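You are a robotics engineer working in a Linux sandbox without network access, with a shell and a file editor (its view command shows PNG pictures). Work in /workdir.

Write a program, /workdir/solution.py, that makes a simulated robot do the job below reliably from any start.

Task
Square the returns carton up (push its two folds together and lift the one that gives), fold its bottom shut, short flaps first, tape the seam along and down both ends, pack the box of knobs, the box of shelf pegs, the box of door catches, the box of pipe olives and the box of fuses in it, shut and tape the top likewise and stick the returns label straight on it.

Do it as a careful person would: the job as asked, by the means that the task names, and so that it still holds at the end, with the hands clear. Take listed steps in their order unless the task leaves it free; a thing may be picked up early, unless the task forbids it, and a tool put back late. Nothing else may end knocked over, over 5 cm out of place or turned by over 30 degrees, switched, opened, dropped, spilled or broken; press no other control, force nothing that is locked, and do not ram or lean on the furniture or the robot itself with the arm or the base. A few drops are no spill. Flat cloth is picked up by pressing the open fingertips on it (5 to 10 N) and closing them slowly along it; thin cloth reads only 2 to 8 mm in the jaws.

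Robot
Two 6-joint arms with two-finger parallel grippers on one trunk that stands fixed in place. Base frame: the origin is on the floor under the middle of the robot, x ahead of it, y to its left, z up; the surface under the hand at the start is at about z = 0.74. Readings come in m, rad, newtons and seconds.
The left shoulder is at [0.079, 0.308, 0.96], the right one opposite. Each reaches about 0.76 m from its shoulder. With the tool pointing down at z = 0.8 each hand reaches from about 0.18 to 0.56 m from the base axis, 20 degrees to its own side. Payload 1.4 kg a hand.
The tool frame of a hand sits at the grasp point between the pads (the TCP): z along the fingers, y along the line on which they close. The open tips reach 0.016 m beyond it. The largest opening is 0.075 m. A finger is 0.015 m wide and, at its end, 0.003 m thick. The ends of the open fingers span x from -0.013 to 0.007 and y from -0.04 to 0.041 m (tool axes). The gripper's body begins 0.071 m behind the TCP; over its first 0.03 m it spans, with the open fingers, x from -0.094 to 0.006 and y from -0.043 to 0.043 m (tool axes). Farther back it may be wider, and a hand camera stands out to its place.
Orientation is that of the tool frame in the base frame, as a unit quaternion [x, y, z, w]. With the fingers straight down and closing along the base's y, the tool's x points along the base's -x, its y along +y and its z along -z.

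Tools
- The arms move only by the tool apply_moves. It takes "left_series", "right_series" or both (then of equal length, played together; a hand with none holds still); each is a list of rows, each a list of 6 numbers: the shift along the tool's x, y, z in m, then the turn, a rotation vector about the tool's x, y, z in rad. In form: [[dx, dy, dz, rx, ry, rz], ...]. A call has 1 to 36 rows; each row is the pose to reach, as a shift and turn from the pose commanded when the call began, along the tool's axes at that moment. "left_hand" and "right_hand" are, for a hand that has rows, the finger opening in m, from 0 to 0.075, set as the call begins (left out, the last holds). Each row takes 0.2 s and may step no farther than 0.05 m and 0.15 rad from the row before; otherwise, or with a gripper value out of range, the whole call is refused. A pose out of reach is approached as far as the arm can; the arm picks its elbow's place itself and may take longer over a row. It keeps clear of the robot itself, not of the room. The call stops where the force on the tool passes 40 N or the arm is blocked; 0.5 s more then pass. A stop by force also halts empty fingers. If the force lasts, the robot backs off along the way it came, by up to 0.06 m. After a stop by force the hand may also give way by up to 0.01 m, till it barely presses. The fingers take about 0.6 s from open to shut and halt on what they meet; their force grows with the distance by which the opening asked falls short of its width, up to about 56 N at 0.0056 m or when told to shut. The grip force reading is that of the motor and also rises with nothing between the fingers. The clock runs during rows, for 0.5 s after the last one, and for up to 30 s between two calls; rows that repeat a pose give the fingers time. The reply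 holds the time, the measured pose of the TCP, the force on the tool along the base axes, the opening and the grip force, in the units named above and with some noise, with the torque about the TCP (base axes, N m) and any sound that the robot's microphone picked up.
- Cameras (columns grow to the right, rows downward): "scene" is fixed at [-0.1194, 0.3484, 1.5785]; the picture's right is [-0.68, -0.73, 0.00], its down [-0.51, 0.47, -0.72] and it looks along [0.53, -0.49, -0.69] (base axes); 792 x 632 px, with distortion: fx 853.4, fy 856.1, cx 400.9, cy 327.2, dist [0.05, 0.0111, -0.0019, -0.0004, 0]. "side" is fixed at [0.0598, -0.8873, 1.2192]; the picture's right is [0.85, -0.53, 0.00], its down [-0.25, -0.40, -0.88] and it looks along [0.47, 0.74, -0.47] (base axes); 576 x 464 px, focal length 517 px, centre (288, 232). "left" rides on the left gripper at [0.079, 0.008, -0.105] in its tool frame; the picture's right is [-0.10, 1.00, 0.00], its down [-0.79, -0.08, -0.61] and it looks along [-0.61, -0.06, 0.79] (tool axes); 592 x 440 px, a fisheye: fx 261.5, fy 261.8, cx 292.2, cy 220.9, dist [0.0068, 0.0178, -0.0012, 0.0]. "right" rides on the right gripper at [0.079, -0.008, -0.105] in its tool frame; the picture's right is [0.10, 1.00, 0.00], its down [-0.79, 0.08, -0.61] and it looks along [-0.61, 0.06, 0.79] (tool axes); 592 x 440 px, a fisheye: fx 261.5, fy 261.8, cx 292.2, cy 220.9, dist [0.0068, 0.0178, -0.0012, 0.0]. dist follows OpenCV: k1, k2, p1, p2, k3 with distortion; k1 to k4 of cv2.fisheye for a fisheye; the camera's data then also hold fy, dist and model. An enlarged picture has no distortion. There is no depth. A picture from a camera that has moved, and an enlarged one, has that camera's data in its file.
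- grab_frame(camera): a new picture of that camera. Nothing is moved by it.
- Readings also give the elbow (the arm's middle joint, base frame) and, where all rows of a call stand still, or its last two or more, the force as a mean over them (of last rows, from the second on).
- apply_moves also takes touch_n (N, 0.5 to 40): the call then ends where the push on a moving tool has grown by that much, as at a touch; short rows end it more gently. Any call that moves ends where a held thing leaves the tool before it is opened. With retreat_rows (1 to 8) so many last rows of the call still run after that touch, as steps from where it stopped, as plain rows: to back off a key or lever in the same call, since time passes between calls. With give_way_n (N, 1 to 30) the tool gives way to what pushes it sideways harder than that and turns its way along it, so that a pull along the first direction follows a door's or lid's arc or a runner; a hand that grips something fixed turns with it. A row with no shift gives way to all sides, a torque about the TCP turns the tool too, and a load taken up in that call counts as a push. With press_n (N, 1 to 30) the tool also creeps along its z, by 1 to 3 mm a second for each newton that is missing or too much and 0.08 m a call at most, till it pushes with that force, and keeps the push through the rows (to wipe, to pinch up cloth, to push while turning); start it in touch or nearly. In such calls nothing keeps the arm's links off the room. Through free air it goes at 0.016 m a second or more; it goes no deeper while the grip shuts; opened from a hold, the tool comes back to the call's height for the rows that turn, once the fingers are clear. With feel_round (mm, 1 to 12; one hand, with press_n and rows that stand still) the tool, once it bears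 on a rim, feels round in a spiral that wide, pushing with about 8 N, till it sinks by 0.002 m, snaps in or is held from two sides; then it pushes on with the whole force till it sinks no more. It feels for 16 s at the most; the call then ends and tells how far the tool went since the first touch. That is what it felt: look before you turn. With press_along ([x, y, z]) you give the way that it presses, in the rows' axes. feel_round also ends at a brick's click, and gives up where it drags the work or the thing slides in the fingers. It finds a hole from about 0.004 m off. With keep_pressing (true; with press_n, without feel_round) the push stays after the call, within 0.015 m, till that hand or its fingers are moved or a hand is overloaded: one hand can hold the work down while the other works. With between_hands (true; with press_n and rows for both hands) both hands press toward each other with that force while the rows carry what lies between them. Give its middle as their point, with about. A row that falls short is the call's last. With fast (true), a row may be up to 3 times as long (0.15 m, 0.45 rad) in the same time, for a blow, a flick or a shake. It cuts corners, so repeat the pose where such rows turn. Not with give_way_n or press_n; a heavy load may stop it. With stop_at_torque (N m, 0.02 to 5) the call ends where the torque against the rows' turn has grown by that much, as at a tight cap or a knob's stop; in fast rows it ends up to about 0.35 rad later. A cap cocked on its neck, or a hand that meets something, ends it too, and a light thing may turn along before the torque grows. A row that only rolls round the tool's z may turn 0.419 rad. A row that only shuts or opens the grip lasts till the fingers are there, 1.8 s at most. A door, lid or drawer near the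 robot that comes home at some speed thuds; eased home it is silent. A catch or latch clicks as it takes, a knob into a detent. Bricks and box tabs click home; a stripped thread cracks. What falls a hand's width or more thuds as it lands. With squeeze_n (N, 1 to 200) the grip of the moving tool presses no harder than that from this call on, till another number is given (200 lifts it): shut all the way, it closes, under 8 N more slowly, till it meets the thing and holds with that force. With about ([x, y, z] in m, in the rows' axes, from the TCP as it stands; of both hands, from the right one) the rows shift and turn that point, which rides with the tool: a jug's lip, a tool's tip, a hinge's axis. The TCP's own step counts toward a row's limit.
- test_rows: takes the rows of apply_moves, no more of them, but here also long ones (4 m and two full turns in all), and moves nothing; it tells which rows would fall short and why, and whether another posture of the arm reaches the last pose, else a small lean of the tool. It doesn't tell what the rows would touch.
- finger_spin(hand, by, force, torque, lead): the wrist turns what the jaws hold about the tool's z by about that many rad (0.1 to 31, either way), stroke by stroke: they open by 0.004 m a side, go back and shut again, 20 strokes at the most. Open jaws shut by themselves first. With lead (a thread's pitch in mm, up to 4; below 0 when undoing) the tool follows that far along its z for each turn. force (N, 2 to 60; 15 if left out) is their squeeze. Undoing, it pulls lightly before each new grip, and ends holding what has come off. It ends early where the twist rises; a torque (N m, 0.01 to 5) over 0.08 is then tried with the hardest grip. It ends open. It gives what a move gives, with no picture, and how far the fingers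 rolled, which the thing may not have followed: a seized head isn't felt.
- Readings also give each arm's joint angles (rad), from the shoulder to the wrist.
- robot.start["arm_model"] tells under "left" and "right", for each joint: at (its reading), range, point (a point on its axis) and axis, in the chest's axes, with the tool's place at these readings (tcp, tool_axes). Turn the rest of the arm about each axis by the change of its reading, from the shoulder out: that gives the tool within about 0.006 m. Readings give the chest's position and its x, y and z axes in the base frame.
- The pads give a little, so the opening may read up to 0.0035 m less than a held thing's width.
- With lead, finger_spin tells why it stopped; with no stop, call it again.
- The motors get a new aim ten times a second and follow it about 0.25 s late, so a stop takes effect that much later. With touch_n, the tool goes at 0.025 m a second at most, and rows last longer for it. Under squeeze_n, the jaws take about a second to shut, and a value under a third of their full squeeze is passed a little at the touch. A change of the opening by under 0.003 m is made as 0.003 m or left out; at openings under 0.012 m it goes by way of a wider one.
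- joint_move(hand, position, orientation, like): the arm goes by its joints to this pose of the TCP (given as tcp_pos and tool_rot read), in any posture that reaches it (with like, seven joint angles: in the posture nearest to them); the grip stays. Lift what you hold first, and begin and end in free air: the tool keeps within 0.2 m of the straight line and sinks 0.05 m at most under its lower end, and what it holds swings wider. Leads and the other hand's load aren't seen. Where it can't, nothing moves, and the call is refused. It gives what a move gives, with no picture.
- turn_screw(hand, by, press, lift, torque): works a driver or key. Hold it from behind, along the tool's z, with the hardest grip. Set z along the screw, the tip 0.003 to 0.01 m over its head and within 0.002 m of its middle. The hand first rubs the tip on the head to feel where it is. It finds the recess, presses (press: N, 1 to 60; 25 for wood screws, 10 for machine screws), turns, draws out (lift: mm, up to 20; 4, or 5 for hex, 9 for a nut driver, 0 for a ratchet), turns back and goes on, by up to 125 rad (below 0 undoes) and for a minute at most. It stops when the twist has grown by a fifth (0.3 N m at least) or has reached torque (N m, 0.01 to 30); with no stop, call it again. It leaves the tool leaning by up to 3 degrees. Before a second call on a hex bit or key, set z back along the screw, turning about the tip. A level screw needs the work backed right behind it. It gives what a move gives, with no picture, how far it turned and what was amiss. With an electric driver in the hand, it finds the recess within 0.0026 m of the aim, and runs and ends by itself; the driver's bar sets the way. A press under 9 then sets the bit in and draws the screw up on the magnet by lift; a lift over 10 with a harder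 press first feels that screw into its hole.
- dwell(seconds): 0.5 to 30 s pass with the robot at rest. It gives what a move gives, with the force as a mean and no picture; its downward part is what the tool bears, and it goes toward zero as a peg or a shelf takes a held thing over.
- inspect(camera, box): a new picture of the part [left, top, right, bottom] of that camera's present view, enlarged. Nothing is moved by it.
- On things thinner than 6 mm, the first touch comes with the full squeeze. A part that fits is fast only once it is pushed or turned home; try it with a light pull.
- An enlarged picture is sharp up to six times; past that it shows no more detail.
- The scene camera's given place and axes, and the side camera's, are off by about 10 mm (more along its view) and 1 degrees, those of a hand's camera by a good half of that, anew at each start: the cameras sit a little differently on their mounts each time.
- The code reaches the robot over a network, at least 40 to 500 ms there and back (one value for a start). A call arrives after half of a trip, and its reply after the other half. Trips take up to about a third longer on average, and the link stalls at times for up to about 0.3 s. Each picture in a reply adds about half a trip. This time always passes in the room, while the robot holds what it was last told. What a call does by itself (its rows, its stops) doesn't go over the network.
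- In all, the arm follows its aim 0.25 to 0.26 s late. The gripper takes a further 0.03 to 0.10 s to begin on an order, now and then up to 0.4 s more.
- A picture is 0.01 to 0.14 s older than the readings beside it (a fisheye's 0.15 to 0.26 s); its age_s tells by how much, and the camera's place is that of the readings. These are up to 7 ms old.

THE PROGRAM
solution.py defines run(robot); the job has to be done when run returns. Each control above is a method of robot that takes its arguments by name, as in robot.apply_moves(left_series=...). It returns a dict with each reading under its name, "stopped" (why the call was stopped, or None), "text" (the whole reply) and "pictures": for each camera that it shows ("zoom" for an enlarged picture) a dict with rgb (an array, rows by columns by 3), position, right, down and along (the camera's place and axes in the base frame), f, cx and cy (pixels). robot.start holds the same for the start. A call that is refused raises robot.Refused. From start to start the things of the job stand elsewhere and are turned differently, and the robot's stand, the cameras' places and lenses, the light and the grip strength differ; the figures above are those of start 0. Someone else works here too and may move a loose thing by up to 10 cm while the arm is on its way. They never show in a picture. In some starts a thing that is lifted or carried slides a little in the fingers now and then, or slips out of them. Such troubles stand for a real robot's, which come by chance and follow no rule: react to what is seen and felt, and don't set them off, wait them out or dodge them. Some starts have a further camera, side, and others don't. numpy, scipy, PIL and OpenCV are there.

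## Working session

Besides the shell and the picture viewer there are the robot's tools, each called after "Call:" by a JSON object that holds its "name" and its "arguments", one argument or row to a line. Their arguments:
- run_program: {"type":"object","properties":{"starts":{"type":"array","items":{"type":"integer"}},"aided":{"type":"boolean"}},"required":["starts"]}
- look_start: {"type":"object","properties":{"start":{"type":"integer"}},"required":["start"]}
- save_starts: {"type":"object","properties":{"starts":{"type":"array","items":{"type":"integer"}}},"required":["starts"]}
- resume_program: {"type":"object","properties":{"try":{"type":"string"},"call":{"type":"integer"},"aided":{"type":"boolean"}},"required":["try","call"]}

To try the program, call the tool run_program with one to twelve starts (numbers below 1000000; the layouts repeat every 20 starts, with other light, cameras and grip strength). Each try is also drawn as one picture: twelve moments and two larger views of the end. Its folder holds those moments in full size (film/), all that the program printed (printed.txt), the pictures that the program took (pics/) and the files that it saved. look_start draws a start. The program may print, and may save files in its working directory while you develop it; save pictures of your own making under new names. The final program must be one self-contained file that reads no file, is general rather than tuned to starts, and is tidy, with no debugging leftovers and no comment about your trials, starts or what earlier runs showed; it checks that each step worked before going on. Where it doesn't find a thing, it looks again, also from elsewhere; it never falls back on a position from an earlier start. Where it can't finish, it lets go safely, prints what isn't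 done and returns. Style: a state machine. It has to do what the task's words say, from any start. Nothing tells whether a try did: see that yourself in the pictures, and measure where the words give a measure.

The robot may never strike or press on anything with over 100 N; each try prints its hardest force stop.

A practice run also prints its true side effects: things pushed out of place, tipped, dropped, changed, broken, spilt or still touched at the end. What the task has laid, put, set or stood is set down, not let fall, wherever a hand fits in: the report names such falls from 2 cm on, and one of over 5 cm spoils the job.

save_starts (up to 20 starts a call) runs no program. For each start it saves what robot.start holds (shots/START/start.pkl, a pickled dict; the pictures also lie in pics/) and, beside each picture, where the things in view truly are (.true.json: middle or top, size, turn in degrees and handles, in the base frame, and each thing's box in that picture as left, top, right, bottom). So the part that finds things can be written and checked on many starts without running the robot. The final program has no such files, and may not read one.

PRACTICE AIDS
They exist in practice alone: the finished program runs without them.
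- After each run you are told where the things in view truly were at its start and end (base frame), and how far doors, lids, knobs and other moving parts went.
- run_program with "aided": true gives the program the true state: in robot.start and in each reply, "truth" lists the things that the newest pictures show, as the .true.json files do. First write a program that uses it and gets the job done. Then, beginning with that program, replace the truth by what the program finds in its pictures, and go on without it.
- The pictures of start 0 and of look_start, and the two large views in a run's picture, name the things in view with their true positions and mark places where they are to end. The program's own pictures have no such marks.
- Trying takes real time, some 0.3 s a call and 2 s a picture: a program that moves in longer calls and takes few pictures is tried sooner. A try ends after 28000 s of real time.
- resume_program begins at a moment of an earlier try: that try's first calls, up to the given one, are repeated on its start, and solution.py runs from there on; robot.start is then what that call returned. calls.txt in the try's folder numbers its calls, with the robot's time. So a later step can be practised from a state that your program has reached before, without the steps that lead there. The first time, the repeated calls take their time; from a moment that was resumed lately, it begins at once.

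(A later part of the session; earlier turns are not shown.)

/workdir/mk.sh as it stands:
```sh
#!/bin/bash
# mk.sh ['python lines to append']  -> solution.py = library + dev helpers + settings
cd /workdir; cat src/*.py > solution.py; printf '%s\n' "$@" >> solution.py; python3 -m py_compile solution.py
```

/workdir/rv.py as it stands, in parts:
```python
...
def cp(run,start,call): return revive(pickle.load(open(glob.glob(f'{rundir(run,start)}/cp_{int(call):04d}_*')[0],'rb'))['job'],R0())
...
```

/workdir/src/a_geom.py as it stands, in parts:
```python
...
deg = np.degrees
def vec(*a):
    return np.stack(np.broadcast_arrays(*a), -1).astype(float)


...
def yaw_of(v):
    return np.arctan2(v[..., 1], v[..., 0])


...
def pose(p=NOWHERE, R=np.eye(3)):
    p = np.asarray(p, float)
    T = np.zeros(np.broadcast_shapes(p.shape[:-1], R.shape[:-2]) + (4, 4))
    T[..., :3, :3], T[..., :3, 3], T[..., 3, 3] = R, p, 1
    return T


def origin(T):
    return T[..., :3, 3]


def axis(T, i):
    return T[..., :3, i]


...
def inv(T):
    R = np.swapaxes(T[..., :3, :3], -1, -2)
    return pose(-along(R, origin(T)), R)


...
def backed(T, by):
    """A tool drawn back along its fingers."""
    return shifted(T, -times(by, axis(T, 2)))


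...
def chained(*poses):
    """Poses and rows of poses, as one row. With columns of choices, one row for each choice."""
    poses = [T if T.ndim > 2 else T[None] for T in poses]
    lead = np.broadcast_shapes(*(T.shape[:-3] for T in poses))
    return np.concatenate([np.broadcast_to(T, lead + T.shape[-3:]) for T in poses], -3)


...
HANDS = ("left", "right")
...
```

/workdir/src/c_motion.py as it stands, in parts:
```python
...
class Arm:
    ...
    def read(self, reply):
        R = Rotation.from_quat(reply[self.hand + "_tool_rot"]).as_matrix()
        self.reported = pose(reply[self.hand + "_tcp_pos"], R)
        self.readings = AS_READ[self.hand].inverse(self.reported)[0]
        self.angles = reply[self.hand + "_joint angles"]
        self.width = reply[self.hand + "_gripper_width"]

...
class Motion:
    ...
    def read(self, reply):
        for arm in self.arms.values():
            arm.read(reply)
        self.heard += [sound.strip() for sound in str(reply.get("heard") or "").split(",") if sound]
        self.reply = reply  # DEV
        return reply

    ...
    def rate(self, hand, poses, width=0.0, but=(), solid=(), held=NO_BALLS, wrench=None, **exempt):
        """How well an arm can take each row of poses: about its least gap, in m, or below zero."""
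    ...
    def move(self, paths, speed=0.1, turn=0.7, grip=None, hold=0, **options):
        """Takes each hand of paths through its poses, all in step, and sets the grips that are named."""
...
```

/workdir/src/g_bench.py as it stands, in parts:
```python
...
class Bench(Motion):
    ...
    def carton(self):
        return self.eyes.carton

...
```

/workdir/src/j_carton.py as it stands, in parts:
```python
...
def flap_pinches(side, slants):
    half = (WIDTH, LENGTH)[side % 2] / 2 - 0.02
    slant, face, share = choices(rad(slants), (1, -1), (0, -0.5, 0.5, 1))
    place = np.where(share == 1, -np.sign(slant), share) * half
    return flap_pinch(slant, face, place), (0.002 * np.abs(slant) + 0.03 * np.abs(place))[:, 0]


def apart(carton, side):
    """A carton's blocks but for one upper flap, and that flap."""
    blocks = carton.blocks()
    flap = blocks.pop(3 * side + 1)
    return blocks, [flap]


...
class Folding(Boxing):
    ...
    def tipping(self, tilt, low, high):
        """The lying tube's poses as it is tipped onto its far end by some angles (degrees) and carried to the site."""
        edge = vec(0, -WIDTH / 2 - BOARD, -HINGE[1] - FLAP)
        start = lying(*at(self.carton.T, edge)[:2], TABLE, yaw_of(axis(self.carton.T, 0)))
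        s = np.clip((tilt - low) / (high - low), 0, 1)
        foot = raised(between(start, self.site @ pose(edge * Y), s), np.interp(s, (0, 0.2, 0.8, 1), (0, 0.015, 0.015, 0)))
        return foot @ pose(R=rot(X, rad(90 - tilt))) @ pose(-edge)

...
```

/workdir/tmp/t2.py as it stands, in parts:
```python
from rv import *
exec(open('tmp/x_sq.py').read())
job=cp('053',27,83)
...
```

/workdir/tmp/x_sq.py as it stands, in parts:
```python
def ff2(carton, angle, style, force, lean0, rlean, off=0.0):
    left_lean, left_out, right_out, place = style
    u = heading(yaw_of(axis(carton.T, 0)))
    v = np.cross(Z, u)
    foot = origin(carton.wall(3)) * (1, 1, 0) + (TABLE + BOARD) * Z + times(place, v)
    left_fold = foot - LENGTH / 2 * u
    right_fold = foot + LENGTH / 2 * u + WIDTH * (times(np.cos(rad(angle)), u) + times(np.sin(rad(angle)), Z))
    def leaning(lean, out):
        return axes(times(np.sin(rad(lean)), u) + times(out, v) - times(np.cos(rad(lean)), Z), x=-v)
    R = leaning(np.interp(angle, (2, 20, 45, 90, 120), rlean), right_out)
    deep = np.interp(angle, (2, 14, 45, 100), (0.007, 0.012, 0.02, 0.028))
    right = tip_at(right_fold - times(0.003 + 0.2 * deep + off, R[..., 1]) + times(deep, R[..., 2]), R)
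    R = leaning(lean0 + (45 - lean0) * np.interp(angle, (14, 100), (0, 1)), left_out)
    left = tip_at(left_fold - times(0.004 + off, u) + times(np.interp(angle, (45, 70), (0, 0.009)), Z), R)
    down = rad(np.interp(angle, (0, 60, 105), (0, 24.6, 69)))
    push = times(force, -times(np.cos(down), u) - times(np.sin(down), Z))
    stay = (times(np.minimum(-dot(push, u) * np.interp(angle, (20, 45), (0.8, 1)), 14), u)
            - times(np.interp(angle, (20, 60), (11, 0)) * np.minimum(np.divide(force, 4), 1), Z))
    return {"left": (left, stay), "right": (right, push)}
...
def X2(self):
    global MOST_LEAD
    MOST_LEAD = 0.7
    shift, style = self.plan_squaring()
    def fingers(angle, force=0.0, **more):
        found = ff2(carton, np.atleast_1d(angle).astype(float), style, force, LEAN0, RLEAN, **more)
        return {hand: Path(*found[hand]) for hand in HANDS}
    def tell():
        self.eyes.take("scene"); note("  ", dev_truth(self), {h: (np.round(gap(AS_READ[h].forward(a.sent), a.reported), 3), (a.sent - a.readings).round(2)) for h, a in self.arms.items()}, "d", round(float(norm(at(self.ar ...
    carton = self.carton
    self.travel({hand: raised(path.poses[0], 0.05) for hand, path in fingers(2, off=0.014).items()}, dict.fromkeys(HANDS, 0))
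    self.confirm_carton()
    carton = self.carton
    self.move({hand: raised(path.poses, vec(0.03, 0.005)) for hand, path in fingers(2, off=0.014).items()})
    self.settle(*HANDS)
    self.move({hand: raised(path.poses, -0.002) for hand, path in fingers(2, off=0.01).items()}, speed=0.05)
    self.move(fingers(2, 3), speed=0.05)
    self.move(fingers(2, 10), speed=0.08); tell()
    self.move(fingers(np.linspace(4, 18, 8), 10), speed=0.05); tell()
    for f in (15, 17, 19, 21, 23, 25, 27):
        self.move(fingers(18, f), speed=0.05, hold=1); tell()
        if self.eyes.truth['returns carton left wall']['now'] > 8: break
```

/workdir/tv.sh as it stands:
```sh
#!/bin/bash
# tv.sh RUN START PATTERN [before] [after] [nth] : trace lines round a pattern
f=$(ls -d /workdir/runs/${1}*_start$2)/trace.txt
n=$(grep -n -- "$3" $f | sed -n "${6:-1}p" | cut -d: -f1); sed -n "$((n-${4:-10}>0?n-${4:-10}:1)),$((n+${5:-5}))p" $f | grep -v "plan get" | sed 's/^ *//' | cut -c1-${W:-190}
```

```bash
cd /workdir; sed 's/^ *//; s/array//g; s/ \+/ /g' runs/056_start27/trace.txt | cut -c1-250 | tail -n +10
```

```text
[92] t=141.8 l p=[344,-79,757] e=[-8,12,-2] a=3 F=[-6,10,12] w=0 r p=[532,-459,756] e=[-2,11,-2] a=2 F=[6,-10,1] w=0
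TRUE [0.405, -0.197, 0.742] yaw -65.0 tilt 0 bw=178 {'left': (([0.047, 0.174]), ([-0.01, 0.05, -0.01, -0.21, -0. , -0.04])), 'right': (([0.069, 0.255]), ([ 0.04, 0.02, 0.03, 0.17, -0.11, 0.04]))} d 0.4227
[94] t=143.8 l p=[344,-78,758] e=[-8,12,-2] a=3 F=[-2,6,14] w=0 r p=[526,-459,788] e=[-6,4,-11] a=2 F=[6,-11,1] w=0
TRUE [0.404, -0.197, 0.751] yaw -65.0 tilt 4 bw=178 {'left': (([0.042, 0.173]), ([-0.01, 0.04, 0. , -0.21, 0.01, -0.03])), 'right': (([0.069, 0.241]), ([ 0.05, -0. , 0.04, 0.16, -0.11, 0.05]))} d 0.4224
[96] t=146.1 l p=[342,-75,757] e=[-9,15,-2] a=4 F=[-6,11,11] w=0 r p=[528,-460,789] e=[-4,3,-10] a=1 F=[6,-13,1] w=0
TRUE [0.403, -0.197, 0.751] yaw -65.0 tilt 4 bw=178 {'left': (([0.077, 0.311]), ([-0.01, 0.03, -0.02, -0.32, 0.02, -0.05])), 'right': (([0.108, 0.393]), ([ 0.07, 0.02, 0.05, 0.27, -0.19, 0.08]))} d 0.4284
[98] t=147.9 l p=[342,-74,757] e=[-10,16,-3] a=4 F=[-6,14,12] w=0 r p=[529,-461,790] e=[-3,2,-9] a=1 F=[9,-17,2] w=0
TRUE [0.403, -0.197, 0.751] yaw -65.0 tilt 5 bw=178 {'left': (([0.092, 0.364]), ([-0.02, 0.03, -0.03, -0.35, 0.03, -0.06])), 'right': (([0.123, 0.453]), ([ 0.08, 0.02, 0.05, 0.31, -0.21, 0.09]))} d 0.4307
[100] t=150.2 l p=[335,-66,757] e=[-16,25,-2] a=7 F=[-1,0,-1] w=0 r p=[542,-468,795] e=[10,-6,-4] a=4 F=[0,0,1] w=0 | stopped: stopped in row 3 (right hand): the arm was blocked (hand on something outside); the commanded pose is now the measured one
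TROUBLE stopped in row 3 (right hand): the arm was blocked (hand on something outside)
```

```bash
cd /workdir; ./py - <<'E'
s=open('tmp/x_sq.py').read()
i=s.index("    self.move(fingers(2, 10), speed=0.08); tell()")
s=s[:i]+'''    self.move(fingers(2, 12), speed=0.08)
    self.move(fingers(np.linspace(4, 12, 4), 13), speed=0.05); tell()
    self.move(fingers(vec(15, 18, 21, 24, 27), vec(18, 23, 27, 22, 13)), speed=0.15); tell()
'''
s=s.replace("np.interp(angle, (20, 45), (0.8, 1)), 14)","np.interp(angle, (20, 45), (0.8, 1)), 17)").replace("(11, 0)","(14, 0)")
open('tmp/x_sq.py','w').write(s)
E
./mk.sh "$(cat tmp/x_sq.py)" 'LEAN0,RLEAN=15,(0,7,15,32,38)' 'RESUME="053"'
```

```text
(no output)
```

Call:
{"name": "resume_program", "arguments": {
  "try": "053_start27",
  "call": 83,
  "aided": true
}}

```text
start 27: the program ran to its end; ended at 150 s after 14 calls; force stops 0; side effects: rt carton is still touched; rt carton back is still touched; rt carton left is still touched; picture: runs/057_start27/film.png
truly, at the start (base frame, m): returns carton middle [0.409, -0.207, 0.742], turned -64.0 degrees; box of knobs middle [0.349, 0.018, 0.758], turned 63.0 degrees; returns carton inside top [0.369, -0.227, 0.828], turned -64.0 degrees; box of shelf pegs middle [0.474, 0.02, 0.755], turned -82.0 degrees; box of door catches middle [0.501, 0.134, 0.757], turned 139.0 degrees; box of pipe olives middle [0.366, 0.197, 0.756], turned -174.0 degrees; box of fuses middle [0.621, -0.036, 0.754], turned -92.0 degrees; returns label middle [0.636, 0.101, 0.815], turned -70.0 degrees; returns carton left bottom flap middle [0.313, -0.215, 0.749], turned to 0.0 degrees (shut 90.0, open 0.0); returns carton front bottom flap middle [0.325, -0.248, 0.742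], turned to 0.0 degrees (shut 90.0, open 0.0); returns carton left wall middle [0.394, -0.176, 0.749], turned to 2.0 degrees (shut 90.0, open 0.0); returns carton left top flap middle [0.475, -0.137, 0.749], turned to 0.0 degrees (shut 90.0, open 0.0); returns carton front top flap middle [0.494, -0.167, 0.742], turned to 0.0 degrees (shut 90.0, open 0.0); returns carton back bottom flap middle [0.398, -0.401, 0.752], turned to 0.0 degrees (shut 90.0, open 0.0); returns carton back wall middle [0.482, -0.361, 0.752], turned to 178.0 degrees (shut 90.0, open 0.0); returns carton right bottom flap middle [0.416, -0.431, 0.745], turned to -0.0 degrees (shut 90.0, open 0.0)
truly, at the end (base frame, m): returns carton middle [0.404, -0.199, 0.742], turned -66.0 degrees; box of knobs middle [0.348, 0.055, 0.758], turned 30.0 degrees; returns carton inside top [0.364, -0.218, 0.829], turned -66.0 degrees; box of shelf pegs middle [0.303, -0.462, 0.755], turned 90.0 degrees; box of door catches middle [0.501, 0.134, 0.757], turned 139.0 degrees; box of pipe olives middle [0.366, 0.197, 0.756], turned -174.0 degrees; box of fuses middle [0.322, -0.584, 0.754], turned -148.0 degrees; returns label middle [0.636, 0.101, 0.815], turned -70.0 degrees; returns carton left wall middle [0.387, -0.162, 0.776], turned to 21.1 degrees (shut 90.0, open 0.0); returns carton right wall middle [0.487, -0.382, 0.773], turned to 21.1 degrees (shut 90.0, open 0.0); returns carton back wall middle [0.47, -0.344, 0.807], turned to 158.9 degrees (shut 90.0, open 0.0); returns carton left bottom flap middle [0.305, -0.199, 0.777], turned to -0.6 degrees (shut 90.0, open 0.0); returns carton left top flap middle [0.469, -0.125, 0.776], turned to -0.1 degrees (shut 90.0, open 0.0); returns carton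 right bottom flap middle [0.405, -0.419, 0.773], turned to -0.1 degrees (shut 90.0, open 0.0); returns carton right top flap middle [0.569, -0.344, 0.772], turned to -0.0 degrees (shut 90.0, open 0.0); returns carton back bottom flap middle [0.385, -0.383, 0.807], turned to -0.0 degrees (shut 90.0, open 0.0)
truly, parts that move: returns carton left bottom flap turns from 90 (shut) to 0 (open) degrees: 0 at the start, -0.6 to 0 on the way, -0.6 at the end; returns carton front bottom flap turns from 90 (shut) to 0 (open) degrees: 0 at the start, 0 to 0 on the way, 0 at the end; returns carton left wall turns from 90 (shut) to 0 (open) degrees: 2 at the start, 2 to 21.1 on the way, 21.1 at the end; returns carton left top flap turns from 90 (shut) to 0 (open) degrees: 0 at the start, -0.1 to 0 on the way, -0.1 at the end; returns carton front top flap turns from 90 (shut) to 0 (open) degrees: 0 at the start, 0 to 0 on the way, 0 at the end; returns carton back bottom flap turns from 90 (shut) to 0 (open) degrees: 0 at the start, 0 to 0 on the way, -0 at the end; returns carton back wall turns from 90 (shut) to 0 (open) degrees: 178 at the start, 158.9 to 178 on the way, 158.9 at the end; returns carton right bottom flap turns from 90 (shut) to 0 (open) degrees: -0 at the start, -0.1 to -0 on the way, -0.1 at the end
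```

```bash
cd /workdir; sed 's/^ *//; s/array//g; s/ \+/ /g' runs/057_start27/trace.txt | cut -c1-290 | tail -n +10
```

```text
[92] t=142.9 l p=[347,-82,759] e=[-5,7,0] a=2 F=[-2,6,11] w=0 r p=[533,-464,756] e=[-1,6,-2] a=2 F=[4,-4,0] w=0
[93] t=144.6 l p=[345,-78,757] e=[-7,11,-2] a=3 F=[-6,12,16] w=0 r p=[533,-461,757] e=[-1,9,-2] a=2 F=[8,-12,2] w=0
[94] t=146.0 l p=[344,-78,757] e=[-7,11,-2] a=3 F=[-8,13,17] w=0 r p=[528,-463,773] e=[-6,4,-11] a=2 F=[8,-13,0] w=0
TRUE [0.404, -0.199, 0.746] yaw -66.0 tilt 2 bw=178 {'left': (([0.044, 0.16 ]), ([-0.02, 0.07, -0.02, -0.21, -0.01, -0.04])), 'right': (([0.09 , 0.316]), ([ 0.06, 0. , 0.05, 0.22, -0.14, 0.07]))} d 0.4241
[96] t=149.4 l p=[343,-76,757] e=[-7,12,-2] a=3 F=[-4,10,15] w=0 r p=[523,-452,813] e=[-5,1,-9] a=2 F=[4,-13,2] w=0
TRUE [0.404, -0.199, 0.742] yaw -66.0 tilt 0 lw=21 rw=21 bw=159 {'left': (([0.048, 0.2 ]), ([-0.01, 0.04, -0.01, -0.23, 0.01, -0.04])), 'right': (([0.091, 0.318]), ([ 0.06, 0.01, 0.05, 0.2 , -0.16, 0.07]))} d 0.4186
```

```bash
cd /workdir
cat > tmp/t3.py <<'E'
from rv import *
self=cp('053',13,93)
print(origin(self.carton.T),deg(yaw_of(axis(self.carton.T,0))),origin(self.site),self.table)
def hands(grip, tilt, low, high):
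    flap = inv(self.carton.T) @ self.carton.flap(1, self.carton.flaps[1, 1])
    turned, placed = (self.tipping(t, low, high) @ flap @ grip for t in (np.clip(tilt, low, high), tilt))
    return pose(origin(placed), turned[..., :3, :3])
grips, cost = flap_pinches(1, np.arange(-90, 91, 10))
for hand, low, high in [(hand, low, high) for hand in HANDS for low in (15, 28, 40) for high in (70,)]:
    rooms=[]
    for tilt in (0, low, (low + high) / 2, high, 90):
        poses = hands(grips, np.array([tilt], float), low, high)
        solid, flap = apart(self.carton.placed(self.tipping(tilt, low, high)), 1)
        poses = chained(backed(poses, 0.045), poses) if tilt in (0, 90) else poses
        rooms.append(self.rate(hand, poses, 0.04, ["carton"], solid, gripped=flap))
    rooms=np.array(rooms);sc=np.minimum(rooms.min(0),.015)-1.5*cost
    for k in np.argsort(-sc)[:2]: print(hand,low,high,rooms[:,k].round(3),cost[k].round(4),origin(grips[k,0]).round(2),axis(grips[k,0],2).round(2))
E
./py tmp/t3.py; W=260 ./tv.sh 053 13 "=== SQUARE" 0 16 | grep -v "^\[7\|^\[8[0-2]"
```

```text
[ 0.36540105 -0.1998679   0.82781383] -77.57713737012217 [ 0.39 -0.15  0.74] ((0.2200000000000001, 0.9), (-0.815, 0.3550000000000012))
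left 15 70 [-0.014 -0.009 -0.009 -0.009 -0.007] 0.0024 [0.   0.   0.07] [-0.94  0.   -0.34]
left 15 70 [-0.012  0.005  0.005  0.005 -0.002] 0.0047 [0.1  0.   0.07] [-0.77  0.   -0.64]
left 28 70 [-0.002  0.024  0.024  0.024  0.013] 0.0036 [0.05 0.   0.07] [-0.87  0.   -0.5 ]
left 28 70 [-0.004  0.036  0.036  0.036  0.026] 0.0032 [0.05 0.   0.07] [-0.77  0.   -0.64]
left 40 70 [0.009 0.036 0.036 0.036 0.026] 0.0032 [0.05 0.   0.07] [-0.77  0.   -0.64]
left 40 70 [0.008 0.024 0.024 0.024 0.013] 0.0036 [0.05 0.   0.07] [-0.87  0.   -0.5 ]
right 15 70 [-0.028  0.009  0.035  0.035  0.035] 0.0003 [0.   0.   0.07] [-0.17  0.   -0.98]
right 15 70 [-0.026  0.009  0.009  0.009 -0.002] 0.0022 [0.05 0.   0.07] [-0.34  0.   -0.94]
right 28 70 [-0.013  0.023  0.023  0.023  0.017] 0.0007 [0.   0.   0.07] [ 0.34  0.   -0.94]
right 28 70 [-0.014  0.037  0.043  0.036  0.035] 0.0 [-0.    0.    0.07] [ 0.  0. -1.]
right 40 70 [0.009 0.044 0.044 0.036 0.034] 0.0018 [0.05 0.   0.07] [ 0.17  0.   -0.98]
right 40 70 [0.007 0.045 0.04  0.033 0.03 ] 0.0022 [0.05 0.   0.07] [ 0.34  0.   -0.94]
=== SQUARE call 72 t=77.5 real 204
plan square the carton: 0.0212 (84 of 108)
squaring 0.02 [25] [0.1] [0.1] [0.] 0.014 0.051
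see watch [78] sc+si+le+ri share 0.97 n 519 0.95/0.96/0.97/0.98 p [ 0.37  -0.255  0.746] wall [ 0.353 -0.171  0.741] yaw -78.5 up 0.00 corner 2 flaps [0, 0, -1, -1] TRUE [0.362, -0.171, 0.742] yaw -79.0 tilt 0 bw=178
[83] t=94.1 l p=[318,-33,751] e=[-6,9,-6] a=3 F=[0,8,5] w=0 r p=[404,-429,864] e=[1,-15,3] a=3 F=[2,-10,2] w=0
[84] t=97.5 l p=[318,-29,750] e=[-11,30,-14] a=7 F=[-3,17,10] w=0 r p=[386,-292,925] e=[10,-14,22] a=6 F=[1,-4,12] w=0
[85] t=100.5 l p=[297,69,888] e=[-1,0,-2] a=0 F=[1,-1,-1] w=0
[86] t=106.5 r p=[365,-205,866] e=[6,-5,10] a=2 F=[1,-4,9] w=0
[87] t=112.4 r p=[386,-334,907] e=[-1,0,-2] a=0 F=[1,1,0] w=0
[88] t=113.6 r p=[393,-363,957] e=[0,1,-1] a=0 F=[-1,0,-2] w=0
[89] t=115.9 l p=[284,10,969] e=[-2,0,-1] a=0 F=[0,0,-1] w=0 r p=[323,-260,997] e=[-1,-1,-2] a=0 F=[1,0,1] w=0
```

```bash
cd /workdir; W=200 ./tv.sh 053 10 "TROUBLE BOTTOM_TAPE" 14 3; W=200 ./tv.sh 049 0 "left the tool" 7 1; W=160 ./tv.sh 053 10 "^ *\[327\]" 8 2;  grep -h "left the tool" runs/*/trace.txt | cut -c1-260 | head
```

```text
[254] t=343.0 r p=[372,-615,832] e=[0,0,0] a=0 F=[2,-4,0] w=54
[255] t=344.9 r p=[368,-638,831] e=[-2,1,-5] a=1 F=[2,-2,0] w=54
see confirm tape gun [258] sc+si+ri share 0.77 n 192 0.87/0.59/0.69 p [ 0.426 -0.607  0.768] yaw 21.3 TRUE [0.422, -0.61, 0.769] 20.0 0
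[259] t=347.1 r p=[376,-639,808] e=[-1,0,2] a=0 F=[0,0,1] w=54
[260] t=348.2 r p=[376,-635,803] e=[-1,3,-4] a=1 F=[-1,3,1] w=54
[261] t=349.3 r p=[377,-637,803] e=[0,1,-3] a=1 F=[-1,0,0] w=54
[262] t=350.6 r p=[382,-632,764] e=[-2,4,-3] a=1 F=[0,0,1] w=54
[263] t=351.7 r p=[383,-635,763] e=[0,1,-4] a=0 F=[-1,1,0] w=54
[264] t=352.8 r p=[385,-636,765] e=[1,0,-2] a=0 F=[1,0,-1] w=54
[265] t=354.5 r p=[384,-636,765] e=[1,0,-2] a=0 F=[0,0,1] w=22/52
[266] t=355.8 r p=[375,-640,812] e=[0,-1,-4] a=1 F=[1,0,-5] w=22/52
taping [105] [30] 0.016 0.025 [-0.077  0.     0.067] [ 0.42  0.   -0.91] 0.016 [-0.093  0.069  0.061] [ 0.78 -0.33 -0.53]
plan tape the carton where it stands: 0.0196 (1 of 1)
[267] t=359.2 r p=[436,-595,882] e=[0,0,0] a=0 F=[2,-2,0] w=0 | stopped: stopped in row 7 (right hand): the held thing left the tool; the commanded pose is now the measured one
!!! TROUBLE BOTTOM_TAPE stopped in row 7 (right hand): the held thing left the tool
[268] t=360.2 l p=[430,-2,998] e=[1,0,0] a=1 F=[2,0,2] w=0 r p=[453,-578,905] e=[5,5,9] a=3 F=[-1,-1,-2] w=0
[269] t=361.5 l p=[430,-2,997] e=[0,0,-1] a=0 F=[1,-1,1] w=0
see find tape gun [273] sc+si+le+ri share 0.81 n 177 0.90/0.89/0.62 p [ 0.471 -0.579  0.769] yaw 51.9 TRUE [0.466, -0.589, 0.769] 51.0 0
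see confirm tape gun [229] sc+si+ri share 0.68 n 193 0.75/0.56/- p [ 0.446 -0.655  0.771] yaw 23.4 TRUE [0.435, -0.653, 0.769] 23.0 0
[230] t=280.8 r p=[406,-684,770] e=[2,1,3] a=0 F=[0,0,1] w=60
[231] t=281.8 r p=[405,-685,766] e=[1,0,-1] a=0 F=[-2,4,1] w=60
[232] t=283.4 r p=[406,-686,766] e=[1,-1,-1] a=0 F=[0,-1,2] w=22
[233] t=284.7 r p=[395,-690,811] e=[-1,-1,-5] a=0 F=[2,-4,-6] w=22
taping [105] [35] 0.009 0.01 [-0.077 -0.     0.067] [ 0.42  0.   -0.91] 0.016 [-0.056  0.074  0.065] [ 0.37 -0.53 -0.77]
plan tape the carton where it stands: 0.0133 (1 of 1)
[234] t=290.0 r p=[562,-433,1056] e=[0,0,0] a=0 F=[0,-1,0] w=0 | stopped: stopped in row 20 (right hand): the held thing left the tool; the commanded pose is now the measured one | heard: thud
!!! TROUBLE BOTTOM_TAPE stopped in row 20 (right hand): the held thing left the tool
[317] t=420.4 r p=[369,-633,831] e=[-1,2,-5] a=1 F=[2,-2,-1] w=54
see confirm tape gun [320] sc+si+ri share 0.78 n 192 0.89/0.59/0.67 p [ 0.426 -0.603  0.769] yaw 21.5 TRUE [0.422, -0.605, 0.769] 21.0 0
[321] t=422.5 r p=[375,-634,807] e=[-2,1,0] a=0 F=[0,0,0] w=54
[322] t=423.6 r p=[377,-633,805] e=[0,1,-1] a=0 F=[-1,1,0] w=54
[323] t=424.9 r p=[384,-628,766] e=[0,4,-1] a=0 F=[-1,-1,1] w=54
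[324] t=425.9 r p=[382,-629,763] e=[-2,3,-4] a=1 F=[-1,1,0] w=54
[325] t=427.1 r p=[384,-631,765] e=[0,0,-2] a=0 F=[0,1,0] w=54
[326] t=428.8 r p=[384,-632,765] e=[0,0,-2] a=0 F=[0,0,0] w=22/51
[327] t=430.1 r p=[379,-637,810] e=[3,-2,-6] a=0 F=[-1,1,-4] w=22/52
taping [105] [30] 0.014 0.024 [-0.077  0.     0.067] [ 0.42  0.   -0.91] 0.017 [-0.089  0.076  0.059] [ 0.54 -0.73 -0.42]
plan tape the carton where it stands: 0.0184 (1 of 1)
    [234] t=290.0 r p=[562,-433,1056] e=[0,0,0] a=0 F=[0,-1,0] w=0 | stopped: stopped in row 20 (right hand): the held thing left the tool; the commanded pose is now the measured one | heard: thud
!!! TROUBLE BOTTOM_TAPE stopped in row 20 (right hand): the held thing left the tool
    [41] t=68.3 r p=[655,-16,903] e=[34,4,89] a=17 F=[3,1,0] w=34 | stopped: stopped in row 6 (right hand): the held thing left the tool; the commanded pose is now the measured one
!!! TROUBLE CLEAR stopped in row 6 (right hand): the held thing left the tool
    [267] t=359.2 r p=[436,-595,882] e=[0,0,0] a=0 F=[2,-2,0] w=0 | stopped: stopped in row 7 (right hand): the held thing left the tool; the commanded pose is now the measured one
!!! TROUBLE BOTTOM_TAPE stopped in row 7 (right hand): the held thing left the tool
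    raise (Slipped if "left the tool" in why else Trouble)(why.split(";")[0])
```

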